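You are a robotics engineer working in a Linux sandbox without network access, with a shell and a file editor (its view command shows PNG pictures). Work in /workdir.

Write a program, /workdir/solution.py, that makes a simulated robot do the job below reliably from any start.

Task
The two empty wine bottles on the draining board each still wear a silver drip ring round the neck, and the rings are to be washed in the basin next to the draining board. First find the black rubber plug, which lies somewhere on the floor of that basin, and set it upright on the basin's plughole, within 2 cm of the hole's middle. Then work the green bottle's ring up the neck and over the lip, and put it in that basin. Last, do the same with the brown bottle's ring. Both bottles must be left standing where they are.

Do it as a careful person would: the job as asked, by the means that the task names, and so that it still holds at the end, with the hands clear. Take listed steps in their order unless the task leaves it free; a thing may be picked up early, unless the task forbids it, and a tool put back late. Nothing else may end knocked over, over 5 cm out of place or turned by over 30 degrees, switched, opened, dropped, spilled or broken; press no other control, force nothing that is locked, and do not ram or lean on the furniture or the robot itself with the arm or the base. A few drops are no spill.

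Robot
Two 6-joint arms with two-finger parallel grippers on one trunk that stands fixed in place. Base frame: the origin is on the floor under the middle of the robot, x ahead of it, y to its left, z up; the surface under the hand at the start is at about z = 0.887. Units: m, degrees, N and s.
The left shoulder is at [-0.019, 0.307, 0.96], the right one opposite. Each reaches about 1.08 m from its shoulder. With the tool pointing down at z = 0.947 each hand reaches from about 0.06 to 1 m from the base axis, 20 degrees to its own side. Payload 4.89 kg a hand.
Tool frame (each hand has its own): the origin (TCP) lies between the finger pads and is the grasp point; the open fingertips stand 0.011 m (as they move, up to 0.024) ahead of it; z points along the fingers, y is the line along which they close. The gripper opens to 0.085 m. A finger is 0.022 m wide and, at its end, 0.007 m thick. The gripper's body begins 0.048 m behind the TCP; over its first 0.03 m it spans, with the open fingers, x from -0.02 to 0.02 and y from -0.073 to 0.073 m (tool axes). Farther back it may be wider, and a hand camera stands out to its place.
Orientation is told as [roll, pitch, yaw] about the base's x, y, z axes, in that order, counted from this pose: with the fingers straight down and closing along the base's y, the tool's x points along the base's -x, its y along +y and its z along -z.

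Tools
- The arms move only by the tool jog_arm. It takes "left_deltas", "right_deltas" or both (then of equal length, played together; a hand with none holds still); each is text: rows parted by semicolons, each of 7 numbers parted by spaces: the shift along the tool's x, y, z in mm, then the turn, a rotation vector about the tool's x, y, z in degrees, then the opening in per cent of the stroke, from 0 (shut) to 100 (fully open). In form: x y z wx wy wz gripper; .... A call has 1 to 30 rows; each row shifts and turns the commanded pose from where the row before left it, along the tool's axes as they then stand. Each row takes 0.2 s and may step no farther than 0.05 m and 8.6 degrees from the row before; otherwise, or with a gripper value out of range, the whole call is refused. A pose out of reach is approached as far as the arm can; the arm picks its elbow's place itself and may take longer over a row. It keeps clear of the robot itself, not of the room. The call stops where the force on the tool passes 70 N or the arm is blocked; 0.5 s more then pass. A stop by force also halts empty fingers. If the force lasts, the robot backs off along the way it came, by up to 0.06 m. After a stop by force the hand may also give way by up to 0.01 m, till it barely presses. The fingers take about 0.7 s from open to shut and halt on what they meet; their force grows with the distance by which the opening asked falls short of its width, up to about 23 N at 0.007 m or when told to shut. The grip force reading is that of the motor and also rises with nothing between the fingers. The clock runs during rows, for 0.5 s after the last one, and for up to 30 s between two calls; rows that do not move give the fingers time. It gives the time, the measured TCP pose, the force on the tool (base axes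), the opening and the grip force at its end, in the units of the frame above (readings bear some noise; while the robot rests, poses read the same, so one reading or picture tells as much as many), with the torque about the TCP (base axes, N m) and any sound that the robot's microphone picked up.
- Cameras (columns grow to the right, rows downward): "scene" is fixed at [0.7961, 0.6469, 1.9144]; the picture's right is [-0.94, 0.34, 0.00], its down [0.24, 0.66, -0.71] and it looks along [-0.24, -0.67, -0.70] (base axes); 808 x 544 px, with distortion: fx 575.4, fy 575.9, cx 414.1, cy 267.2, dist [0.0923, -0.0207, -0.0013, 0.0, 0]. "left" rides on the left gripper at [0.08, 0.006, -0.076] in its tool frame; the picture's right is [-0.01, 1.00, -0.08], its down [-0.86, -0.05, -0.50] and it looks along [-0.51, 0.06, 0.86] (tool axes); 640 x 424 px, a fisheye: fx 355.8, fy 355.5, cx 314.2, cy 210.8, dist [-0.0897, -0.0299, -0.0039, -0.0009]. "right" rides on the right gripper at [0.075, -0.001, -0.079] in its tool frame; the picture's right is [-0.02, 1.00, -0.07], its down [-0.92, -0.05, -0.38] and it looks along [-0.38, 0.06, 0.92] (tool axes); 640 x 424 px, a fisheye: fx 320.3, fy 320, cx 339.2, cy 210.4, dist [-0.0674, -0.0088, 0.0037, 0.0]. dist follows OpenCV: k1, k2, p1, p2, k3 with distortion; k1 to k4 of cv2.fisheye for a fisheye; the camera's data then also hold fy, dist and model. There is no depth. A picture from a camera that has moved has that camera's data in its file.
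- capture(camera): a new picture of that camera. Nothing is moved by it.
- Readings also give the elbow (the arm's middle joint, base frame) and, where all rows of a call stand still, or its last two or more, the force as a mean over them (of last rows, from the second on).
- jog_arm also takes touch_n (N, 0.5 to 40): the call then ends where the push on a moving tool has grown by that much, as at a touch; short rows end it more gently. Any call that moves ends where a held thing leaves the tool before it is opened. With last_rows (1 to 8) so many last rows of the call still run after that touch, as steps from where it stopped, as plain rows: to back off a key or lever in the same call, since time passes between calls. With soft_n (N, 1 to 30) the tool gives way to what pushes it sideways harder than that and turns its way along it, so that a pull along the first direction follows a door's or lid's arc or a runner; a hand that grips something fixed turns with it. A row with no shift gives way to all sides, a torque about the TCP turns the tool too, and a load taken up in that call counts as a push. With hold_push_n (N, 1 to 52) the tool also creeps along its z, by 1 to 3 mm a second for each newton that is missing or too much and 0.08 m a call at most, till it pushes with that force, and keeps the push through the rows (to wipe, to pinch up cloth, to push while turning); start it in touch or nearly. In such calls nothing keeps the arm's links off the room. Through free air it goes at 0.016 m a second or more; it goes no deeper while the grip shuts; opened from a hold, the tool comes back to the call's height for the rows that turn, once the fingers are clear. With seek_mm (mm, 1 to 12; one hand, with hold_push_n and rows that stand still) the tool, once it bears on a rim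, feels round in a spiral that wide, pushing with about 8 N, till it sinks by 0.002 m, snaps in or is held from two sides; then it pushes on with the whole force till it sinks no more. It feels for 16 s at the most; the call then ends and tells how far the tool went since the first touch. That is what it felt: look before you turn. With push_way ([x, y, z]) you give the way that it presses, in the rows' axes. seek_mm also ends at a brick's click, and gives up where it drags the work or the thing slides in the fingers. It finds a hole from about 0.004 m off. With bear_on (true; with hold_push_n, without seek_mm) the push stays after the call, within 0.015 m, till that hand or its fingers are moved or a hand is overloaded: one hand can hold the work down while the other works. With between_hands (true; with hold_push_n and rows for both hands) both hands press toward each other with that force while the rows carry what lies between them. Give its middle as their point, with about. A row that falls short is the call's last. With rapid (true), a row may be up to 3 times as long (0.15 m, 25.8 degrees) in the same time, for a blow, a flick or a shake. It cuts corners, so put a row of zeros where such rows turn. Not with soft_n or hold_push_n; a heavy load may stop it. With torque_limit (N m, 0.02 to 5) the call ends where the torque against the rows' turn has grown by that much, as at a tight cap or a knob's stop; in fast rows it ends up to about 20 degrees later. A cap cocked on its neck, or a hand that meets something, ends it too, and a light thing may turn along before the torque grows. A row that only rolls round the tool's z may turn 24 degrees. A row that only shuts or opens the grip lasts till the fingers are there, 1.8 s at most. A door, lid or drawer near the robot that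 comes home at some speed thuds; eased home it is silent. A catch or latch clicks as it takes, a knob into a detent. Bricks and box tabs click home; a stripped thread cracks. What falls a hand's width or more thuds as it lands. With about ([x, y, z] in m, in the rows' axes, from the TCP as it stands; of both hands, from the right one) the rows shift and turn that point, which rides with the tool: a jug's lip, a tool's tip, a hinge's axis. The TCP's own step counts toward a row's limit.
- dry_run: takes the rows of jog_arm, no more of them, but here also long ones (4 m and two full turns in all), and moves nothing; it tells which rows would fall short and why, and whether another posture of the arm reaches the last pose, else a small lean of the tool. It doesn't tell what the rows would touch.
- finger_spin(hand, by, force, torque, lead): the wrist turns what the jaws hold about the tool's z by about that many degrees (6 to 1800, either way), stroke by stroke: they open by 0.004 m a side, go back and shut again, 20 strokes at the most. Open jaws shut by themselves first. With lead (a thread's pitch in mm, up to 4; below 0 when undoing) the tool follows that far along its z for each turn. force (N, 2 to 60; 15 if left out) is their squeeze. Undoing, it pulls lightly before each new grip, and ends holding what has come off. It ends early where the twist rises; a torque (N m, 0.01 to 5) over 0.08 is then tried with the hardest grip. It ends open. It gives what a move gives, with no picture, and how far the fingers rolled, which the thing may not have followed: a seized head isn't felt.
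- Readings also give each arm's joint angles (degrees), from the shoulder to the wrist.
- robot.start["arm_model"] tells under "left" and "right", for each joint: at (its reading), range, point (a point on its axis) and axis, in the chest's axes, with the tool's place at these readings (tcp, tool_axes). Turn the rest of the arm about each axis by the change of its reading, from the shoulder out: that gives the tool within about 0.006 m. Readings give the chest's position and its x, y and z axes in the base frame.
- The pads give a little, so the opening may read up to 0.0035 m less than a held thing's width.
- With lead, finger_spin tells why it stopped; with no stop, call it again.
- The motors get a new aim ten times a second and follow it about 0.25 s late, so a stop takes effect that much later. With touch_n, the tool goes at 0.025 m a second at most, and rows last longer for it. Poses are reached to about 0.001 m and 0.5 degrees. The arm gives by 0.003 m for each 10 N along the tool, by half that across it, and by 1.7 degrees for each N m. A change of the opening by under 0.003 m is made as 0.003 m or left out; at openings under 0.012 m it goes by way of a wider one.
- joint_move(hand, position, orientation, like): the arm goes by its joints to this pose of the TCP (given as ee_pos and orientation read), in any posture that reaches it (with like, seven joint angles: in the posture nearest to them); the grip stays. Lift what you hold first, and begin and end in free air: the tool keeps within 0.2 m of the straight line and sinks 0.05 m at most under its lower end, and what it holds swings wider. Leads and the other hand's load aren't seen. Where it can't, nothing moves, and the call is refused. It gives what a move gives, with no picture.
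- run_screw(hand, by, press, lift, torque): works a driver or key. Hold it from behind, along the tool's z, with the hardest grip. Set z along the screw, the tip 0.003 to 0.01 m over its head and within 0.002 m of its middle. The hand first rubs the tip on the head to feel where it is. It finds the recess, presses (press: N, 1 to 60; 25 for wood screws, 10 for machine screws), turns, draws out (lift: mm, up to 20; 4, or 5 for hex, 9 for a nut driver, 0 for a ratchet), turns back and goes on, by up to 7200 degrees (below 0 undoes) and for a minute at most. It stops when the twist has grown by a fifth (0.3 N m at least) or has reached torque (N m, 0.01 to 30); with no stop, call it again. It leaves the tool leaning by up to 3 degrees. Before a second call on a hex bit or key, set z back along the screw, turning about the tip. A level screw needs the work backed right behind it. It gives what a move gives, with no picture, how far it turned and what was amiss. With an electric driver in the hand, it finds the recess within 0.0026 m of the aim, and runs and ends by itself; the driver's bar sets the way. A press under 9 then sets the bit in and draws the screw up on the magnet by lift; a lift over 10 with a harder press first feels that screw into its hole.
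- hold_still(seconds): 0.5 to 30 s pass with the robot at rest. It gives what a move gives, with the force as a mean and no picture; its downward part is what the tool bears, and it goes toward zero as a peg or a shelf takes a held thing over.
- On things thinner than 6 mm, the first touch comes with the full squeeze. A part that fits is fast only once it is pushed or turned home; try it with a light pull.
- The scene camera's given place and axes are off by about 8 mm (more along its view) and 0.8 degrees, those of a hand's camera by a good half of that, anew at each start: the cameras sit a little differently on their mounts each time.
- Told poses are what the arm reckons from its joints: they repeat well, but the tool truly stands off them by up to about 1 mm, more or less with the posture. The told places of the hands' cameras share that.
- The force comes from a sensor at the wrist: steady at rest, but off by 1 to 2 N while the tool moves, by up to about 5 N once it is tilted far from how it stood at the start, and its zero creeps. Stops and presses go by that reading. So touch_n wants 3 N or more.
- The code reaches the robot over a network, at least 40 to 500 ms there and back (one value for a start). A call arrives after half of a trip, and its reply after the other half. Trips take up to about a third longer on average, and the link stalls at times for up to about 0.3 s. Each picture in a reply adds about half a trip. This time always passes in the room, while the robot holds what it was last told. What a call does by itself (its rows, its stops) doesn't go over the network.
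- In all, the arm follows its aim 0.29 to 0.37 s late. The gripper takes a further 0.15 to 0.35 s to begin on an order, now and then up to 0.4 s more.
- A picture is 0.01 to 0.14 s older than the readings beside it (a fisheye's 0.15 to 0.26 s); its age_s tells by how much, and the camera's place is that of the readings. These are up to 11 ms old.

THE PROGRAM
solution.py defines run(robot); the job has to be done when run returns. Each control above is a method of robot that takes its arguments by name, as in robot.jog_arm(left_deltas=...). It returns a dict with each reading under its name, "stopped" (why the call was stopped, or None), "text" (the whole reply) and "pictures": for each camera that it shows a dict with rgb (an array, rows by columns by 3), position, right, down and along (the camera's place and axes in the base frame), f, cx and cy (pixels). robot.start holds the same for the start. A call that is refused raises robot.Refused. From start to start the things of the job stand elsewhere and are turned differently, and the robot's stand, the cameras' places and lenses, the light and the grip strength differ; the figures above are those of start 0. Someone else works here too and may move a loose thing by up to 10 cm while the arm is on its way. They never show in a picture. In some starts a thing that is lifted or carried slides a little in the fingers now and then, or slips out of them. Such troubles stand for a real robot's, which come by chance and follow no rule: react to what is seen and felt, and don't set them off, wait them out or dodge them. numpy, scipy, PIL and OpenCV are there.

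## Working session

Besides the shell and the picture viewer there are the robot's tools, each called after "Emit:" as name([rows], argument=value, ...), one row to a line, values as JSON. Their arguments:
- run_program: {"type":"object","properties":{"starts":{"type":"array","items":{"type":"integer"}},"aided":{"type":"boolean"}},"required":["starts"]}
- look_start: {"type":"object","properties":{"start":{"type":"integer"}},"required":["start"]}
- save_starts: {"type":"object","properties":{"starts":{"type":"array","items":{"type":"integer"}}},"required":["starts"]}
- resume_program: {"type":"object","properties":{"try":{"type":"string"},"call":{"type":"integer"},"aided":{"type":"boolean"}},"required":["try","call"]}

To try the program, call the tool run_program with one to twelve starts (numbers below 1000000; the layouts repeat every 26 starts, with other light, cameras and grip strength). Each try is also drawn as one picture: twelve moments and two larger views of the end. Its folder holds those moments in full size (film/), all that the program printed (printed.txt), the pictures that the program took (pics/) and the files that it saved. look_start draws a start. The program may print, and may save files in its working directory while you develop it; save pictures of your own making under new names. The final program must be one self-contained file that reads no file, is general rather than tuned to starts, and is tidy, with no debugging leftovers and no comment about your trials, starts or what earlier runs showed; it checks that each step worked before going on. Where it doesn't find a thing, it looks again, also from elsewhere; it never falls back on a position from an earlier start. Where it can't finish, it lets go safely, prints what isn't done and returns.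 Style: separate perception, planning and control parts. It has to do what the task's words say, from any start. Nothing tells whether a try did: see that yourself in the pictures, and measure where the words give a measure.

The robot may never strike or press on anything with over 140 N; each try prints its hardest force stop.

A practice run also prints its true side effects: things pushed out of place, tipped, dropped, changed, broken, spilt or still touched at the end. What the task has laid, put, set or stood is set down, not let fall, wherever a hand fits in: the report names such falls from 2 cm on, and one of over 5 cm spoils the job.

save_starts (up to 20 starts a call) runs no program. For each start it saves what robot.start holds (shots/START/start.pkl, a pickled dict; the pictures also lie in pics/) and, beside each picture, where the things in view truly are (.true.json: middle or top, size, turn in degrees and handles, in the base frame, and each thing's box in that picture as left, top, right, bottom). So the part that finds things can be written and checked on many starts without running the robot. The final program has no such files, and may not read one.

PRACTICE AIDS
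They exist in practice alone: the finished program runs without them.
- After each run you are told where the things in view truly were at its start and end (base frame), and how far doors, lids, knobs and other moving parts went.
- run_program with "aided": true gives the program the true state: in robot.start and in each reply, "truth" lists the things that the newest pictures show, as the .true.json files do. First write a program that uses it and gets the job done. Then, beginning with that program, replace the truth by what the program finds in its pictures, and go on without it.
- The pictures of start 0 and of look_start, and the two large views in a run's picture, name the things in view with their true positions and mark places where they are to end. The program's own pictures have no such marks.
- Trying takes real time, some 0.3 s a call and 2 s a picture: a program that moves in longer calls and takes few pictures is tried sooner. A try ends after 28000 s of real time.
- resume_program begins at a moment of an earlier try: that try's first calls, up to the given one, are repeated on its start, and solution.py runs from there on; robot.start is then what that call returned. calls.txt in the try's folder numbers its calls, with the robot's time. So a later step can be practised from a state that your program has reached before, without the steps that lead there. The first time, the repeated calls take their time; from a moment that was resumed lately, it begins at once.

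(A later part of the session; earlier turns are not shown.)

```bash
cd /workdir && cat parts/40* parts/50*
```

```text
# ======================================================================== planning

class Arm:
    """Kinematics of one arm, elbow up, and its shape as a set of balls."""

    def __init__(self, model, chest):
        point, axis = chest.to_base(model["point"]), np.array(model["axis"]) @ chest.R.T
        self.side = float(np.sign(axis[0][2]))
        self.base = point[0]
        self.upper, self.fore = (np.linalg.norm(np.cross(point[b] - point[a], axis[1]))
                                 for a, b in ((1, 3), (3, 4)))
        self.wrist = abs(dot(point[6] - point[5], axis[5]))
        self.hand = abs(dot(chest.to_base(model["tcp"]) - point[5], axis[6]))
        self.upper_offset, self.fore_offset, self.wrist_offset = (
            dot(point[k] - self.base, axis[1]) for k in (1, 4, 5))
        stops = np.delete(np.array(model["range"], float), 2, axis=0)
        self.low = np.maximum(stops[:, 0] + 6, [-70, -45, 14, -25, 30, -180])
        self.high = np.minimum(stops[:, 1] - 6, [70, 110, 145, 205, 150, 180])

    def joints(self, poses):
        """Joint angles for the tool poses; a pose beyond reach gets a straight elbow."""
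        p, R = np.array([pose.p for pose in poses]), np.array([pose.R for pose in poses])
        z = R[:, :, 2]
        wrist = p - self.hand * z - self.base
        away = np.maximum(np.hypot(wrist[:, 0], wrist[:, 1]), abs(self.wrist_offset))
        pan = np.arctan2(wrist[:, 1], wrist[:, 0]) - np.arcsin(self.wrist_offset / away)
        out = np.stack([np.cos(pan), np.sin(pan), 0 * pan], axis=1)
        across = np.cross(UP, out)
        link = unit(np.cross(z, across))
        r, h = dot(wrist - self.wrist * link, out), (wrist - self.wrist * link)[:, 2]
        cosine = (r * r + h * h - self.upper ** 2 - self.fore ** 2) / (2 * self.upper * self.fore)
        elbow = np.arccos(np.clip(cosine, -1, 1))
        lift = np.arctan2(r, h) - np.arctan2(self.fore * np.sin(elbow), self.upper + self.fore * np.cos(elbow))
        pitch = np.arctan2(-link[:, 2], dot(link, out))
        swing = np.arccos(np.clip(self.side * dot(z, across), -1, 1))
        roll = self.side * np.arctan2(dot(R[:, :, 1], link), -dot(R[:, :, 0], link))
        return np.degrees(np.stack([self.side * pan, lift, elbow, lift + elbow - pitch, swing, roll], axis=1))

    def _chain(self, joints):
        """The links as (from, to, radius, number of balls), and the tool's places and axes."""
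        pan, lift, bend, nod, swing, roll = np.radians(joints).T[:, :, None]
        out = np.hstack([np.cos(pan), self.side * np.sin(pan), 0 * pan])
        across = np.cross(UP, out)
        elbow = self.base + self.upper * (np.sin(lift) * out + np.cos(lift) * UP)
        end = elbow + self.fore * (np.sin(lift + bend) * out + np.cos(lift + bend) * UP)
        pitch = lift + bend - nod
        link = np.cos(pitch) * out - np.sin(pitch) * UP
        z = np.sin(swing) * np.cross(across, link) + np.cos(swing) * self.side * across
        x = -np.cos(roll) * link - self.side * np.sin(roll) * np.cross(z, link)
        upper, fore, cap = self.upper_offset * across, self.fore_offset * across, 0.025 * self.side * across
        knuckle = end + self.wrist_offset * across
        wrist = knuckle + self.wrist * link
        tool = wrist + self.hand * z
        links = [(self.base + upper, elbow + upper, 0.058, 7), (elbow + fore, elbow + upper + cap, 0.064, 4),
                 (elbow + fore, end + fore, 0.042, 14), (end + fore - cap, knuckle, 0.042, 7),
                 (knuckle - 0.025 * link, wrist, 0.042, 6), (wrist - 0.025 * z, tool - 0.1 * z, 0.042, 7)]
        return links, tool, np.stack([x, np.cross(z, x), z], axis=2)

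    def poses(self, joints):
        return [Pose(p, R) for p, R in zip(*self._chain(joints)[1:])]

    def shape(self, joints, opening, tips=True):
        """Ball middles and radii for each posture, and the gap between the hand and its own arm."""
        links, p, R = self._chain(joints)
        half = opening / 2
        finger = [(0.045, -0.075, 0.025), (0.02 + 0.7 * half, -0.048, 0.022), (half + 0.006, -0.02, 0.013)]
        if tips:
            finger += [(half + 0.003, 0.008, 0.018), (0.0, 0.012, 0.03)]
        hand = np.array([(0.088, 0, -0.092, 0.028), (-0.05, 0, -0.1, 0.028), (0, 0, -0.072, 0.026)]
                        + [(0, side * y, z, r) for side in (-1, 1) for y, z, r in finger])
        in_hand = p[:, None] + np.einsum("nij,kj->nki", R, hand[:, :3])
        middles = np.concatenate([np.linspace(a, b, n, axis=1) for a, b, _, n in links] + [in_hand], axis=1)
        radii = np.concatenate([np.full(n, r) for _, _, r, n in links] + [hand[:, 3]])
        own_gap = np.min([rod_distance(in_hand, a[:, None], b[:, None]) - r - hand[:, 3]
                          for a, b, r, _ in (links[0], links[2])], axis=(0, 2))
        return middles, radii, own_gap


def rod_distance(points, a, b):
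    a, b = np.asarray(a), np.asarray(b)
    t = np.clip(dot(points - a, b - a) / (dot(b - a, b - a) + 1e-12), 0, 1)
    return np.linalg.norm(points - a - t[..., None] * (b - a), axis=-1)


def box_distance(points, low, high):
    d = np.maximum(np.asarray(low) - points, points - np.asarray(high))
    return np.linalg.norm(np.maximum(d, 0), axis=-1) + np.minimum(d.max(axis=-1), 0)


@dataclass
class Room:
    """What an arm has to keep clear of. Boxes are in the sink's frame, rods in the base frame."""
    sink: Sink
    boxes: list
    rods: list

    FITTINGS = (((-0.31, -0.70, -1.0), (-0.28, 0.72, 0.008)),   # raised front edge
                ((0.35, -2.00, -1.0), (1.00, 2.00, 2.0)),       # wall
                ((0.25, 0.07, 0.05), (0.40, 0.32, 0.24)),       # mixer
                ((0.30, 0.07, 0.05), (0.40, 0.32, 0.70)),       # pipes
                ((0.11, -0.04, 0.57), (0.40, 0.44, 1.30)),      # water heater
                ((0.29, -0.60, 0.48), (0.40, -0.40, 0.75)))     # socket
    SPOUT = ((0.31, 0.193, 0.06), (0.20, 0.155, 0.075), (0.125, 0.128, 0.08), (0.12, 0.128, 0.045))
    UNSEEN_BOARD = ((-0.29, -0.69, 0.0), (0.35, -0.20, 0.33))

    def distance(self, points):
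        local = self.sink.frame.to_local(points)
        z, inset = local[..., 2], self.sink.inset(points)
        counter = np.where(z > 0, np.hypot(np.maximum(inset, 0), z), np.maximum(inset + 0.06 * z, z))
        gaps = [np.where(local[..., 0] < COUNTER_LOW[0], 1.0, counter)]
        gaps += [box_distance(local, *box) for box in (*self.FITTINGS, *self.boxes)]
        gaps += [rod_distance(local, a, b) - 0.018 for a, b in zip(self.SPOUT, self.SPOUT[1:])]
        gaps += [rod_distance(points, a, b) - radius for a, b, radius in self.rods]
        return np.min(gaps, axis=0)


class Planner:
    """Clear poses and paths for one arm in a room."""

    AMPLE = 0.03

    def __init__(self, arm, room):
        self.arm, self.room = arm, room

    def gaps(self, joints, opening=0.085, tips=True):
        """For each posture the least gap to anything; -1 where the joints can't take it."""
        gaps = np.full(len(joints), -1.0)
        within = np.all((joints >= self.arm.low) & (joints <= self.arm.high), axis=1)
        if within.any():
            middles, radii, own_gap = self.arm.shape(joints[within], opening, tips)
            gaps[within] = np.minimum((self.room.distance(middles) - radii).min(axis=1), own_gap + 0.02)
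        return gaps

    def pose_gaps(self, poses, shifts=((0, 0, 0),), opening=0.085, tips=True):
        """For each pose the least gap over all its shifted copies."""
        gaps = np.ones(len(poses))
        for shift in shifts:
            alive = np.flatnonzero(gaps > -0.01)
            if len(alive):
                joints = self.arm.joints([poses[k].shifted(np.asarray(shift)) for k in alive])
                gaps[alive] = np.minimum(gaps[alive], self.gaps(joints, opening, tips))
        return gaps

    def line_gap(self, start, goal, opening=0.085, tips=True):
        return self.pose_gaps(start.steps_to(goal, 0.012, 4), opening=opening, tips=tips).min()

    def route(self, start, goal, opening):
        """Tool poses along a clear path, with as wide a berth as can be had; or None."""
        for widening, berth, patience in ((0.12, 0.045, 300), (0.04, 0.03, 600), (0.01, 0.02, 2000)):
            path = self._route(start, goal, opening, widening, berth, patience)
            if path:
                return path
        return None

    def _route(self, start, goal, opening, widening, berth, patience):
        """Straight, else by random trees in joint space; the gap widens from the ends to `berth`."""
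        ends = np.clip(self.arm.joints([start, goal]), self.arm.low, self.arm.high)
        end_gaps = self.gaps(ends, opening)
        travel = np.radians([0.75, 0.7, 0.45, 0.25, 0.25, 0.1])

        def way(a, b):
            return np.linalg.norm((a - b) * travel, axis=-1)

        def line(a, b):
            return np.linspace(a, b, int(way(a, b) / 0.015) + 2)

        def clear(joints):
            near_ends = [gap - 0.004 + widening * way(joints, end) for gap, end in zip(end_gaps, ends)]
            return bool(np.all(self.gaps(joints, opening) >= np.minimum(berth, np.minimum(*near_ends))))

        if clear(self.arm.joints(start.steps_to(goal, 0.012, 4))):
            return [goal]
        corners = self._grow_trees(ends, way, lambda a, b: clear(line(a, b)), patience)
        if corners is None:
            return None
        dense = np.concatenate([line(a, b)[1:] for a, b in zip(corners, corners[1:])])
        return thinned(start, self.arm.poses(dense)[:-1] + [goal])

    def _grow_trees(self, ends, way, joinable, patience):
        if joinable(*ends):
            return list(ends)
        dice = np.random.default_rng(0)
        low = np.maximum(ends.min(axis=0) - [20, 45, 30, 45, 25, 10], self.arm.low)
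        high = np.minimum(ends.max(axis=0) + [20, 5, 40, 45, 25, 10], self.arm.high)
        trees = [[[ends[0]]], [[ends[1]]]]
        for turn in range(patience):
            grown, other = trees[turn % 2], trees[1 - turn % 2]
            aim = dice.uniform(low, high)
            branch = min(grown, key=lambda path: way(path[-1], aim))
            tip = branch[-1] + (aim - branch[-1]) * min(1.0, dice.uniform(0.06, 0.3) / way(aim, branch[-1]))
            if not joinable(branch[-1], tip):
                continue
            grown.append(branch + [tip])
            partner = min(other, key=lambda path: way(path[-1], tip))
            if joinable(tip, partner[-1]):
                path = grown[-1] + partner[::-1]
                return self._straightened(path[::-1] if turn % 2 else path, joinable, dice)
        return None

    @staticmethod
    def _straightened(path, joinable, dice):
        for _ in range(60):
            i, j = sorted(dice.choice(len(path) - 1, 2, replace=False))
            a, b = (path[k] + dice.uniform() * (path[k + 1] - path[k]) for k in (i, j))
            if joinable(a, b):
                path = path[:i + 1] + [a, b] + path[j + 1:]
        return path

    def viewpoint(self, camera, target, distance, yaw, tilt):
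        """The clear tool pose nearest to the wish whose camera (a pose in the tool) faces the target."""
        sight = camera.R @ unit(np.array([0.0, -0.05, 1.0]))
        options = sorted(product((0, -15, 15, -30, 30, -50, 50), (0, 8, 16, 24, 34, -8, -16),
                                 (1, 0.9, 1.15, 0.8, 1.35)),
                         key=lambda o: abs(o[0]) / 30 + abs(o[1]) / 10 + abs(o[2] - 1) * 8)
        poses = []
        for turn, lean, scale in options:
            R = tool_axes(yaw + turn, tilt + lean)
            poses.append(Pose(target - R @ (camera.p + sight * distance * scale), R))
        good = np.flatnonzero(self.pose_gaps(poses) > self.AMPLE)
        return poses[good[0]] if len(good) else None

    def knob_grips(self, spot, tilt):
        """Grips on the knob of a plug that stands at `spot`, as (gap, pose), the best first."""
        poses = [Pose(spot + UP * KNOB_Z, tool_axes(yaw, tilt)).backed(KNOB_AHEAD) for yaw in range(-180, 180, 8)]
        gaps = self.pose_gaps(poses, [UP * z for z in (0, 0.02, 0.04, HOVER)], KNOB_OPENING, tips=False)
        merit = np.minimum(gaps, self.AMPLE) - 2e-5 * np.abs(self.arm.joints(poses)[:, 5])
        return [(gaps[k], poses[k]) for k in np.argsort(-merit) if gaps[k] > -0.01]

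    def plug_move(self, plug, hole):
        """(gap, pick, put): two grips of one tilt, so that the plug stays upright between them."""
        best, best_merit = None, -np.inf
        for tilt in (-20, -15, -25, -10, -30, -5, -35):
            picks, puts = self.knob_grips(plug, tilt), self.knob_grips(hole, tilt)

            def merit(gap, pick, put):
                return min(gap, self.AMPLE) - 1e-4 * abs(tilt + 15) - 3e-5 * np.linalg.norm(pick.turn_to(put))

            pairs = [(min(a[0], b[0]), a[1], b[1]) for a, b in product(picks[:8], puts[:20])]
            for gap, pick, put in sorted(pairs, key=lambda pair: -merit(*pair))[:12]:
                if merit(gap, pick, put) <= best_merit:
                    break
                gap = min(gap, self.line_gap(pick.raised(PLUG_LIFT), put.raised(PLUG_LIFT), 0.02, tips=False))
                if merit(gap, pick, put) > best_merit:
                    best, best_merit = (gap, pick, put), merit(gap, pick, put)
        return best

    def ring_grip(self, bottle):
        """(gap, yaw, tilt) of a grip from the side that can come in level and lift past the lip."""
        facing = bearing(self.arm.base, bottle.foot)
        options = list(product(facing + np.arange(-80, 81, 10), (45, 50, 55, 60, 66, 72)))
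        lift = bottle.height - bottle.ring_z + OVER_LIP
        gaps = []
        for yaw, tilt in options:
            grip = grip_on_ring(bottle, yaw, tilt)
            way = grip.steps_to(before_ring(bottle, yaw, tilt), 0.025, 5) + grip.steps_to(grip.raised(lift), 0.03, 5)
            gaps.append(self.pose_gaps([grip] + way, tips=False).min())
        merit = [min(gap, 0.045) - 5e-4 * tilt - 1e-4 * abs(yaw - facing) for gap, (yaw, tilt) in zip(gaps, options)]
        best = int(np.argmax(merit))
        return gaps[best], *options[best]

    def ring_put(self, held, wished_tilt, taken):
        """(gap, pose) with the ring, which lies at `held` in the tool, on a free part of the floor."""
        sink = self.room.sink
        spots = sink.frame.to_base([(x, y, 0.02 - sink.depth) for x in np.linspace(-0.135, 0.135, 10)
                                    for y in np.linspace(-0.115, 0.115, 9)])
        spots = [spot for spot in spots if all(flat_distance(spot, thing) > room for thing, room in taken)]
        best, best_merit = None, -np.inf
        for tilt in sorted((0, 10, 18, 25, 30, 35), key=lambda t: abs(t - wished_tilt)):
            bonus = -6e-4 * abs(tilt - wished_tilt)
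            if self.AMPLE + bonus <= best_merit:
                break
            axes = [tool_axes(yaw, tilt) for yaw in range(-180, 180, 15)]
            poses = [Pose(spot - R @ held, R) for spot in spots for R in axes]
            gaps = self.pose_gaps(poses, [UP * z for z in (-0.003, 0.03, HOVER)], RING_RELEASE, tips=False)
            merit = np.minimum(gaps, self.AMPLE) + bonus - 3e-5 * np.abs(self.arm.joints(poses)[:, 5])
            k = int(np.argmax(merit))
            if merit[k] > best_merit:
                best, best_merit = (gaps[k], poses[k]), merit[k]
        return best


KNOB_AHEAD, KNOB_OPENING, PLUG_LIFT = 0.015, 0.05, 0.016
RING_AHEAD, RING_BELOW, RING_RELEASE = 0.008, 0.003, 0.066
HOVER, OVER_LIP = 0.06, 0.045


def grip_on_ring(bottle, yaw, tilt):
    return Pose(bottle.ring + UP * RING_BELOW, tool_axes(yaw, tilt)).backed(RING_AHEAD)


def before_ring(bottle, yaw, tilt, share=1.0):
    """A pose on the way in to the ring: share 1 is the stand-off, 0 the grip."""
    return grip_on_ring(bottle, yaw, tilt).shifted(share * (0.03 * UP - 0.11 * heading(yaw)))


def thinned(start, poses):
    """The fewest of these close-set poses that still lie within one row of each other."""
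    kept = [start]
    for pose, following in zip(poses, poses[1:]):
        if np.linalg.norm(following.p - kept[-1].p) > 0.04 or np.linalg.norm(kept[-1].turn_to(following)) > 8:
            kept.append(pose)
    return kept[1:] + [poses[-1]]


# ========================================================================= control

class Setback(Exception):
    """A step didn't work; the job may try it again."""


class Hand:
    """One arm's commanded pose and opening, its readings, and the calls that move it."""

    STROKE = 0.085

    def __init__(self, robot, name):
        self.robot, self.name, self.reading = robot, name, robot.start
        chest = Pose(np.array(robot.start["chest position"]), np.array(robot.start["chest axes"]).T)
        self.arm = Arm(robot.start["arm_model"][name], chest)
        self.aim, self.opening = self.pose, min(self.width, self.STROKE)

    @property
    def pose(self):
        turn = Rotation.from_euler("xyz", self.reading[self.name + "_orientation"], degrees=True)
        return Pose(np.array(self.reading[self.name + "_ee_pos"]), turn.as_matrix() @ TOOL_DOWN)

    @property
    def width(self):
        return self.reading[self.name + "_width"]

    @property
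    def force(self):
        return np.array(self.reading.get(self.name + "_mean force", self.reading[self.name + "_force"]))

    def follow(self, poses, step=0.045, rest=0, **options):
        """Go straight from pose to pose, then rest for some rows. Returns why it stopped, or None."""
        aims = [self.aim]
        for pose in poses:
            aims += aims[-1].steps_to(pose, step, 8.3)
        aims += [aims[-1]] * rest
        rows = [" ".join(f"{v:.3f}" for v in (*1000 * a.to_local(b.p), *a.turn_to(b),
                                               100 * self.opening / self.STROKE))
                for a, b in zip(aims, aims[1:])]
        for first in range(0, len(rows), 30):
            call = rows[first:first + 30]
            self.reading = self.robot.jog_arm(**{self.name + "_deltas": ";".join(call)}, **options)
            self.aim = aims[first + len(call)]
            stopped = self.reading["stopped"]
            if not stopped and np.linalg.norm(self.aim.p - self.pose.p) > 0.008:
                stopped = "fell short"
            if stopped:
                self.aim = self.pose
                return stopped
        return None

    def move(self, poses, **options):
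        stopped = self.follow(poses, **options)
        if stopped:
            raise Setback(f"the {self.name} arm stopped: {stopped}")

    def set_opening(self, opening):
        self.opening = opening
        self.follow([], rest=2)
```

```bash
cd /workdir && cat dev/proto_job.py dev/footer.py dev/common.py dev/show.py dev/mont.py
```

```text
import builtins
def print(*a):
    with open('notes.txt','a') as f: builtins.print(*a,file=f)
    if any(w in str(a[0]) for w in ('MOVED','STOP')): builtins.print(*[str(x)[:200] for x in a])
def bottle_rods(b, neck=True):
    rods=[(b.foot, b.foot+UP*(0.72*b.height-b.radius-0.012), b.radius+0.004)]
    return rods+([(b.foot,b.top-0.012*UP,0.025)] if neck else [])
def run(robot):
    T=list(robot.start['truth'])
    H={n:Hand(robot,n) for n in ('left','right')}
    cam={}
    for n,h in H.items():
        v=View(robot.start['pictures'][n]); cam[n]=Pose(h.pose.to_local(v.pose.p),h.pose.R.T@v.pose.R)
    def cap(c,tag):
        robot.tag=tag
        r=robot.capture(camera=c)
        return r['truth']
    def get(T,n): return [t for t in T if t['name']==n]
    b=get(T,'right sink bowl')[0]
    sink=Sink(Pose(np.array([*b['centre'][:2],b['foot_top_z'][1]]),turn_z(b['yaw']+90)))
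    hole=sink.frame.to_base([0,0,-0.24])
    def mk(t,T,col):
        r=min(get(T,'napkin ring'),key=lambda r:flat_distance(r['centre'],t['centre']))
        return Bottle(col,np.array([*t['centre'][:2],t['foot_top_z'][0]]),t['size'][2],t['size'][0]/2,ring_z=r['centre'][2]-t['foot_top_z'][0])
    B=[mk(t,T,c) for t,c in zip(sorted(get(T,'empty wine bottle'),key=lambda t:-t['centre'][1]),('green','brown'))]
    def planner(n,skip=None):
        o=H['left' if n=='right' else 'right']
        links,p,R=o.arm._chain(o.arm.joints([o.pose]))
        rods=[(a[0],b[0],r) for a,b,r,_ in links]+[(p[0]-0.02*R[0,:,2],p[0]-0.08*R[0,:,2],0.09)]
        rods+=[((-0.03,0,0.8),(-0.03,0,1.7),0.06),((0.03,-0.5,0.7),(0.03,0.5,0.7),0.14)]
        for b in B: rods+=bottle_rods(b) if b is not skip else [(b.foot,b.foot+UP*0.4*b.height,b.radius)]
        return Planner(H[n].arm,Room(sink,[],rods))
    def go(n,pose,skip=None):
        path=planner(n,skip).route(H[n].aim,pose,max(H[n].width,H[n].opening))
        s=H[n].follow(path)
        if s: print('STOP',robot.tag,s)
    def view(n,target,d,yaw,tilt,tag):
        pose=planner(n).viewpoint(cam[n],target,d,yaw,tilt)
        go(n,pose); return cap(n,tag)
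    park={'left':Pose(np.array([0.36,0.38,1.25]),tool_axes(0,10)),'right':Pose(np.array([0.36,-0.38,1.33]),tool_axes(0,25))}
    board=sink.frame.to_base([0,-0.44,0.13])
    view('right',board,0.56,sink.yaw-20,25,'board');view('right',board,0.56,sink.yaw+15,25,'board')
    view('left',sink.frame.p,0.36,sink.yaw,-8,'basin')
    T2=view('left',hole,0.33,sink.yaw-30,-20,'floor')
    print('spout',get(T2,'mixer spout'))
    for attempt in range(4):
        plug=get(T2,'sink plug')[0];plug=np.array([*plug['centre'][:2],sink.floor_z])
        if flat_distance(plug,hole)<0.008: break
        gap,pick,put=planner('left').plug_move(plug,hole);h=H['left']
        print('plug gap',gap,h.arm.joints([pick,put]).round())
        h.opening=KNOB_OPENING
        go('left',pick.raised(HOVER));T2=cap('left','hover')
        if flat_distance(get(T2,'sink plug')[0]['centre'],plug)>0.004: print('PLUG MOVED at hover');continue
        print(h.follow([pick],step=0.005,touch_n=5),h.force);T2=cap('left','atplug')
        if flat_distance(get(T2,'sink plug')[0]['centre'],plug)>0.004: print('PLUG MOVED at grip');h.follow([pick.raised(HOVER)]);continue
        h.set_opening(0);print('closed',h.width,h.force)
        print(h.follow([pick.raised(PLUG_LIFT)],step=0.008,rest=2),h.width,h.force)
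        print(h.follow([put.raised(PLUG_LIFT)],step=0.02),h.width,h.force);print(get(cap('left','held'),'sink plug'))
        print(h.follow([put.raised(-0.006)],step=0.0015,touch_n=4),h.width,h.force,h.pose.p-put.p)
        h.set_opening(KNOB_OPENING);h.follow([put.raised(HOVER)],step=0.02);T2=cap('left','plugged')
    H['left'].opening=0.085
    go('left',park['left'])
    h=H['right'];view('right',hole,0.45,bearing(h.arm.base,hole),-10,'before');cap('scene','before')
    for k in range(2):
        for attempt in range(3):
            b=B[k]
            def moved(T):
                c=[t for t in get(T,'empty wine bottle') if flat_distance(t['centre'],B[1-k].foot)>0.03]
                if c and flat_distance(c[0]['centre'],b.foot)>0.003:
                    print('BOTTLE MOVED',robot.tag,c[0]);b.foot[:2]=c[0]['centre'][:2];return True
            gap,yaw,tilt=planner('right',b).ring_grip(b);print('ring gap',gap,yaw,tilt)
            h.opening=0.085
            if moved(view('right',b.ring-0.03*UP,0.28,yaw-35,42,'side%d'%k)): continue
            if moved(view('right',b.ring-0.03*UP,0.28,yaw+35,42,'side%d'%k)): continue
            go('right',before_ring(b,yaw,tilt))
            if moved(cap('right','front%d'%k)): continue
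            h.follow([before_ring(b,yaw,tilt,0.4)],step=0.02)
            if moved(cap('right','near%d'%k)): continue
            grip=grip_on_ring(b,yaw,tilt)
            h.follow([grip],step=0.012,rest=4);print('at ring',h.force,(h.pose.p-grip.p).round(4))
            if moved(cap('right','atring%d'%k)): continue
            break
        h.set_opening(0.056);h.set_opening(0);h.follow([],rest=4);print('closed',h.width,h.force,h.reading['right_grip_force'])
        def show(tag):
            T=cap('right',tag);print('   ',[(t['name'][:6],(np.array(t['centre'])-b.foot).round(3).tolist(),t['tilt']) for t in T if t['name'] in('napkin ring','empty wine bottle') and flat_distance(t['centre'],b.foot)<0.06])
        lift=b.height-b.ring_z
        for z in (lift-0.012,lift+OVER_LIP):
            print('lift',round(z,3),h.follow([grip.raised(z)],step=0.004,rest=4,touch_n=3),h.width,h.force);show('lift%d'%k)
        taken=[(hole,0.095)]+[(t['centre'],0.08) for t in ([] if k==0 else [dict(centre=first)])]
        held=grip.to_local(b.ring)
        gap,put=planner('right').ring_put(held,tilt,taken);first=put.to_base(held)
        print('put gap',gap,sink.frame.to_local(first).round(3),h.arm.joints([put]).round(),np.degrees(np.arccos(-put.R[2,2])))
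        go('right',put.raised(HOVER));cap('right','overfloor%d'%k);print(h.width)
        h.follow([put.raised(0.015)],step=0.015)
        print(h.follow([put.raised(-0.012)],step=0.0015,touch_n=3.5),h.width,h.force,h.pose.p-put.p)
        h.set_opening(RING_RELEASE);h.follow([put.raised(HOVER)],step=0.015);print(get(cap('right','released%d'%k),'napkin ring'))
    h.opening=0.085
    view('right',hole,0.45,bearing(h.arm.base,hole),-10,'final');cap('scene','final');view('right',board,0.56,sink.yaw-20,25,'board2')
    go('right',park['right'])


_run = run
def run(robot):
    import pickle
    class Spy:
        start=robot.start; Refused=robot.Refused; tag=''
        def __getattr__(self,name):
            def call(**k):
                r=getattr(robot,name)(**k)
                log.append((name,self.tag,k,{a:b for a,b in r.items() if a!='pictures'}))
                return r
            return call
    log=[('start','start',{},{a:b for a,b in robot.start.items() if a!='pictures'})]
    try: _run(Spy())
    finally: pickle.dump(log,open('log.pkl','wb'))
import pickle,json,glob,os
import numpy as np, cv2
def load(i): return pickle.load(open(f'/workdir/shots/{i}/start.pkl','rb'))
def truth(i):
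    seen={}
    for c in ('scene','left','right'):
        for t in json.load(open(f'/workdir/shots/{i}/pics/000_{c}.true.json'))['things']:
            seen[(t['name'],tuple(t.get('centre',t.get('top'))))]=t
    return list(seen.values())
def sinkpose(T):
    t=[t for t in T if t['name']=='right sink bowl'][0]
    return np.array([t['centre'][0],t['centre'][1],t['foot_top_z'][1]]),np.radians(t['yaw']+90)
def Rz(a): return np.array([[np.cos(a),-np.sin(a),0],[np.sin(a),np.cos(a),0],[0,0,1]])
def camR(p):
    R=np.array([p['right'],p['down'],p['along']],float).T
    u,_,v=np.linalg.svd(R); return u@v
def proj(p,X):
    c=(np.asarray(X)-p['position'])@camR(p)
    d=p['dist']
    if p['model']=='fisheye':
        r=np.hypot(c[...,0],c[...,1])+1e-12; th=np.arctan2(r,c[...,2]); t2=th*th
        s=th*(1+t2*(d[0]+t2*(d[1]+t2*(d[2]+t2*d[3]))))/r
        x,y=c[...,0]*s,c[...,1]*s
    else:
        a,b=c[...,0]/c[...,2],c[...,1]/c[...,2]; r2=a*a+b*b
        k=1+r2*(d[0]+r2*(d[1]+r2*d[4]))
        x=a*k+2*d[2]*a*b+d[3]*(r2+2*a*a); y=b*k+d[2]*(r2+2*b*b)+2*d[3]*a*b
    return np.stack([p['f']*x+p['cx'],p['fy']*y+p['cy']],-1)
def ray(p,uv):
    K=np.array([[p['f'],0,p['cx']],[0,p['fy'],p['cy']],[0,0,1]])
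    uv=np.asarray(uv,float).reshape(-1,1,2)
    n=(cv2.fisheye.undistortPoints(uv,K,np.array(p['dist'],float)) if p['model']=='fisheye' else cv2.undistortPoints(uv,K,np.array(p['dist'],float))).reshape(-1,2)
    d=np.c_[n,np.ones(len(n))]@camR(p).T
    return d/np.linalg.norm(d,axis=1,keepdims=True)
def tri(Os,Ds):
    A=np.zeros((3,3));b=np.zeros(3)
    for o,d in zip(Os,Ds):
        M=np.eye(3)-np.outer(d,d);A+=M;b+=M@o
    x=np.linalg.solve(A,b)
    return x,[np.linalg.norm(np.cross(x-o,d)) for o,d in zip(Os,Ds)]
def loadrun(d):
    """list of dict(tag,cam,pic,reading,truth,call)"""
    d=d if d.startswith('/') else '/workdir/runs/'+d
    log=pickle.load(open(d+'/log.pkl','rb'));out=[];reading=None;fs=sorted((f[:-4] for f in glob.glob(d+'/pics/*.png') if '/000_' not in f),key=lambda f:int(f.split('/')[-1].split('_')[0]))
    for k,(name,tag,args,r) in enumerate(log):
        if 't' in r: reading=r
        for c in (('scene','left','right') if name=='start' else [args['camera']] if name=='capture' else []):
            f=f'{d}/pics/000_{c}' if name=='start' else fs.pop(0);assert f.endswith(c)
            p=json.load(open(f+'.json'));p={a:(np.array(b) if isinstance(b,list) else b) for a,b in p.items()}
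            p['rgb']=cv2.imread(f+'.png')[:,:,::-1].copy()
            out.append(dict(tag=tag,cam=c,pic=p,reading=reading,truth=r.get('truth'),call=k))
    return out
import sys
from common import *
from mont import mont
d,cols,w=sys.argv[1],int(sys.argv[2]),int(sys.argv[3]);sel=sys.argv[4:]
ims=[]
for dd in d.split(','):
  for s in loadrun(dd):
    if not sel or s['tag'] in sel or s['cam'] in sel or str(s['call']) in sel:
        im=s['pic']['rgb'][:,:,::-1].copy();cv2.putText(im,f"{dd[4:]} {s['call']} {s['tag']}",(5,25),0,0.8,(0,0,255),2);ims.append(im)
cv2.imwrite('/workdir/pics/m.png',mont(ims,cols,w))
import sys,cv2,numpy as np
def mont(ims,cols,w=None):
    w=w or max(i.shape[1] for i in ims)
    ims=[cv2.resize(i,(w,int(round(i.shape[0]*w/i.shape[1]))),interpolation=cv2.INTER_AREA if w<i.shape[1] else cv2.INTER_CUBIC) for i in ims]
    ims=[cv2.cvtColor(i,cv2.COLOR_GRAY2BGR) if i.ndim==2 else i for i in ims]
    h=max(i.shape[0] for i in ims)
    ims=[np.pad(i,((0,h-i.shape[0]),(0,0),(0,0))) for i in ims]
    while len(ims)%cols: ims.append(np.zeros_like(ims[0]))
    return np.vstack([np.hstack(ims[k:k+cols]) for k in range(0,len(ims),cols)])
if __name__=='__main__':
    cols=int(sys.argv[1]);w=int(sys.argv[2])
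    ims=[]
    for f in sys.argv[3:]:
        im=cv2.imread(f);cv2.putText(im,f.split('/')[-1][:-4],(5,18),0,0.6,(0,0,255),2);ims.append(im)
    cv2.imwrite('/workdir/pics/m.png',mont(ims,cols,w))
```

```bash
cd /workdir && cat dev/fing1.py dev/fake.py dev/trace.py; cd dev; python trace.py 005_start6 9 16 | cut -c1-420; echo; python trace.py 005_start11 9 16 | cut -c1-420
```

```text
from arm0 import *
exec(open('/workdir/parts/20_views.py').read())
from common import load,truth,pickle
from mont import mont
def tipz(w,g): return g[0]/1000+np.sqrt((g[7]/1000)**2-(w/2-g[8]/1000)**2)-np.sqrt((g[7]/1000)**2-(0.0426-g[8]/1000)**2)
G0=np.array([7.5,37.5,2.0,7.0,11,0,11,57.15,5,0,0])
def finger_lines(w,g):
    t=tipz(w,g);L,a,b,xs,c,xp=g[1:7]/1000;out=[];dt=g[9]/1000;sl=g[10]/1000
    for s in (-1,1):
        y=lambda d:s*(w/2+d)
        for A,B,rise,n in (((xs,y(a),t-0.002),(xs,y(a+sl),t-L+0.002),s,20),((xs,y(b+0.3*sl),t-0.012),(xs,y(b+sl),t-L+0.006),-s,12),((xs,y(a+.001),t-L),(xs,y(b-.001),t-L),s,6),
              ((xs,y(a+.001),t),(xs,y(b-.001),t),0,6),((0.009,y(c),t+dt),(-0.009,y(c),t+dt),-s,12),((-xp,y(c),t-0.002),(-xp,y(c+sl),t-L+0.003),-s,14)):
            out.append((np.linspace(A,B,n),-rise))
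    return out
def calib(items,g,m0=None):
    def outline(m): return [Curve(v,v.grey,v.project(P.to_base(l),v.mounted(m)),r) for v,P,w in items for l,r in finger_lines(w,g)]
    if m0 is None:
        v,P,w=items[0];cs=outline(np.zeros(6))[:12]
        sh=np.array(list(product(range(-44,45,2),repeat=2)),float)
        img=cv2.GaussianBlur(v.shade,(0,0),1.5)
        tg=[]
        for part in (cs[:6],cs[6:]):
            sc=sum(np.clip(c.rise*(sample(img,c.pixels+3*c.normals()+sh[:,None])-sample(img,c.pixels-3*c.normals()+sh[:,None])),-0.4,0.4).sum(1) for c in part)
            tg+=[c.pixels+sh[sc.argmax()] for c in part]
        tg=np.concatenate(tg);sp=np.array([4,4,4,.4,.4,.4])
        m0=least_squares(lambda m:np.append((np.concatenate([c.pixels for c in outline(m)[:12]])-tg).ravel()/10,m/sp),np.zeros(6)).x
    m,sh=fit_outline(outline,np.zeros(6),[4,4,4,.4,.4,.4],(7,4,2.5,2),m0)
    return m,sh,outline(m)
if __name__=='__main__':
    sets=[]
    for i in range(16):
        s=load(i)
        for h in ('left','right'):
            it=[(View(s['pictures'][h]),tpose(s,h),s[h+'_width'])]
            if i in (5,6):
                log=pickle.load(open(f'../runs/003_start{i}/log.pkl','rb'))
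                for k in range(2): it.append((View(log[3*k+1+(h=='right')]['pictures'][h]),tpose(log[3*k],h),log[3*k][h+'_width']))
            sets.append(it)
    g=G0.copy();ms=[None]*32
    for rnd in range(3):
        E=[]
        for k,it in enumerate(sets):
            ms[k],sh,cs=calib(it,g,ms[k]);E.append([np.concatenate(p) for p in zip(*[c.nearest_edges(4 if rnd<2 else 2) for c in cs])])
            if rnd==2: print(k//2,ms[k].round(2),sh.mean().round(2))
        def res(x):
            g=x[:len(G0)];out=[(g-G0)/3]
            for k,it in enumerate(sets):
                m=x[len(G0)+6*k:][:6]
                px=np.concatenate([v.project(P.to_base(np.concatenate([l for l,r in finger_lines(w,g)])),v.mounted(m)) for v,P,w in it])
                out+=[dot(px-E[k][0],E[k][1])*E[k][2],0.7*m/[4,4,4,.4,.4,.4]]
            return np.concatenate(out)
        r=least_squares(res,np.concatenate([g]+ms),loss='soft_l1',max_nfev=6)
        g=r.x[:len(G0)];ms=list(r.x[len(G0):].reshape(-1,6));print(g.round(2),np.median(abs(r.fun)),np.mean(ms,0).round(2),np.std(ms,0).round(2))
    ims=[]
    for k in (0,7,11,21):
        m,sh,cs=calib(sets[k],g,ms[k]);v=cs[-1].view
        im=cv2.resize(v.rgb[:,:,::-1].astype(np.uint8),None,fx=2,fy=2)
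        for c in cs[-12:]:
            for p in c.pixels: cv2.circle(im,tuple(np.round(p*2+.5).astype(int)),1,(0,0,255),-1)
        ims.append(im[450:,150:1130])
    cv2.imwrite('../pics/m.png',mont(ims,2,800))
import sys,time; sys.path.insert(0,'/workdir')
import solution as S, numpy as np
from common import load,truth
from scipy.spatial.transform import Rotation
class Fake:
    Refused=KeyError
    def __init__(s,i):
        s.start=load(i);s.start['truth']=truth(i);s.r=dict(s.start);s.rows=0
        s.P={n:S.Pose(np.array(s.r[n+'_ee_pos']),Rotation.from_euler('xyz',s.r[n+'_orientation'],degrees=True).as_matrix()@S.TOOL_DOWN) for n in('left','right')}
    def capture(s,camera):
        if s.tag=='plugged':
            T=s.start['truth'];[t for t in T if t['name']=='sink plug'][0]['centre']=[t for t in T if 'plughole' in t['name']][0]['top']
        return s.start
    def jog_arm(s,left_deltas=None,right_deltas=None,**k):
        n='left' if left_deltas else 'right';P=s.P[n]
        for row in (left_deltas or right_deltas).split(';'):
            v=np.array(row.split(),float);s.rows+=1
            assert np.linalg.norm(v[:3])<=50 and np.linalg.norm(v[3:6])<=8.6
            P=S.Pose(P.to_base(v[:3]/1000),P.R@Rotation.from_rotvec(v[3:6],degrees=True).as_matrix())
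        s.P[n]=P;s.r=dict(s.r);s.r[n+'_ee_pos']=P.p;s.r[n+'_orientation']=Rotation.from_matrix(P.R@S.TOOL_DOWN).as_euler('xyz',degrees=True);s.r[n+'_width']=max(0.02,v[6]*0.00085)
        return s.r
S.print=lambda *a: print('   ',*[str(x).replace('\n','') for x in a]) if 'gap' in str(a[0]) else None
for i in map(int,sys.argv[1:]):
    f=Fake(i);t=time.time()
    try: S._run(f)
    except Exception as e: print('ERR',repr(e),f.tag)
    print(i,f.rows,round(time.time()-t,1))
import sys,pickle,numpy as np
log=pickle.load(open('/workdir/runs/'+sys.argv[1]+'/log.pkl','rb'))
a,b=(int(sys.argv[2]),int(sys.argv[3])) if len(sys.argv)>2 else (0,999)
for k,(name,tag,args,r) in enumerate(log):
    if not a<=k<=b: continue
    h='left' if 'left_deltas' in args else 'right'
    T=[(t['name'][-4:],t['centre'],t['tilt']) for t in r.get('truth') or [] if t['name'] in('napkin ring','sink plug')]
    if name=='jog_arm': print(k,r['t'],h[0],len(args[h+'_deltas'].split(';')),r[h+'_ee_pos'],r[h+'_width'],r[h+'_force'],(r['stopped'] or '')[:130],[l for l in r['text'].split('\n') if 'sound' in l or 'heard' in l],T)
    else: print(k,name,args.get('camera'),tag,T)
9 13.8 l 5 [0.7958, 0.0678, 0.7534] 0.0504 [-1.6, 1.7, 0.1]  [] [('plug', [0.792, 0.072, 0.669], 0), ('ring', [0.772, -0.328, 1.112], 0), ('ring', [0.901, -0.414, 1.112], 0)]
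10 capture left hover [('plug', [0.792, 0.072, 0.669], 0), ('ring', [0.772, -0.328, 1.112], 0), ('ring', [0.901, -0.414, 1.112], 0)]
11 17.3 l 12 [0.7981, 0.0673, 0.7005] 0.0504 [-1.5, 2.2, 0.2]  [] [('plug', [0.792, 0.072, 0.669], 0), ('ring', [0.772, -0.328, 1.112], 0), ('ring', [0.901, -0.414, 1.112], 0)]
12 capture left atplug [('plug', [0.792, 0.072, 0.669], 0), ('ring', [0.772, -0.328, 1.112], 0), ('ring', [0.901, -0.414, 1.112], 0)]
13 19.5 l 2 [0.7983, 0.0671, 0.7005] 0.0187 [-1.8, 1.2, -0.3]  [] [('plug', [0.794, 0.073, 0.67], 0), ('ring', [0.772, -0.328, 1.112], 0), ('ring', [0.901, -0.414, 1.112], 0)]
14 21.1 l 4 [0.7926, 0.0694, 0.7023] 0.0187 [-1.2, 2.2, -0.1]  [] [('plug', [0.788, 0.076, 0.671], 1), ('ring', [0.772, -0.328, 1.112], 0), ('ring', [0.901, -0.414, 1.112], 0)]
15 23.2 l 6 [0.7479, -0.0391, 0.7049] 0.0187 [-0.6, 4.7, 4.1]  [] [('plug', [0.743, -0.033, 0.674], 1), ('ring', [0.772, -0.328, 1.112], 0), ('ring', [0.901, -0.414, 1.112], 0)]
16 capture left held [('plug', [0.743, -0.033, 0.674], 1), ('ring', [0.772, -0.328, 1.112], 0), ('ring', [0.901, -0.414, 1.112], 0)]

9 10.2 l 5 [0.6488, 0.2775, 0.7398] 0.0504 [-0.5, -0.6, 1.0]  [] [('plug', [0.643, 0.28, 0.656], 0), ('ring', [0.586, -0.24, 1.127], 0), ('ring', [0.755, -0.318, 1.127], 0)]
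10 capture left hover [('plug', [0.643, 0.28, 0.656], 0), ('ring', [0.586, -0.24, 1.127], 0), ('ring', [0.755, -0.318, 1.127], 0)]
11 13.9 l 13 [0.6556, 0.2774, 0.6891] 0.0504 [-1.0, -0.5, 0.3] stopped in row 13 (left hand): the arm was blocked (forearm on something outside); the commanded pose is now the measured one [] [('plug', [0.643, 0.28, 0.656], 0), ('ring', [0.586, -0.24, 1.127], 0), ('ring', [0.755, -0.318, 1.127], 0)]
12 capture left atplug [('plug', [0.643, 0.28, 0.656], 0), ('ring', [0.586, -0.24, 1.127], 0), ('ring', [0.755, -0.318, 1.127], 0)]
13 15.8 l 2 [0.6557, 0.2782, 0.689] 0.0164 [-0.7, -0.4, 0.4]  [] [('plug', [0.644, 0.284, 0.656], 0), ('ring', [0.586, -0.24, 1.127], 0), ('ring', [0.755, -0.318, 1.127], 0)]
14 17.3 l 4 [0.648, 0.2775, 0.6941] 0.0164 [0.0, -0.3, 0.0]  [] [('plug', [0.636, 0.283, 0.662], 1), ('ring', [0.586, -0.24, 1.127], 0), ('ring', [0.755, -0.318, 1.127], 0)]
15 19.4 l 7 [0.6742, 0.1491, 0.6941] 0.0164 [-0.5, 0.0, 0.1]  [] [('plug', [0.663, 0.157, 0.662], 1), ('ring', [0.586, -0.24, 1.127], 0), ('ring', [0.755, -0.318, 1.127], 0)]
16 capture left held [('plug', [0.663, 0.156, 0.662], 1), ('ring', [0.586, -0.24, 1.127], 0), ('ring', [0.755, -0.318, 1.127], 0)]
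```

```bash
cd /workdir/dev && python show.py 005_start11 3 640 start board basin floor hover atplug held && ls ../runs/005_start11 ../runs/005_start11/film
```

```text
../runs/005_start11:
calls.txt
film
film.png
log.pkl
notes.txt
pics
printed.txt
solution.py

../runs/005_start11/film:
00_0s.png
01_14s.png
02_25s.png
03_38s.png
04_48s.png
05_54s.png
06_74s.png
07_86s.png
08_101s.png
09_114s.png
10_133s.png
11_143s.png
```

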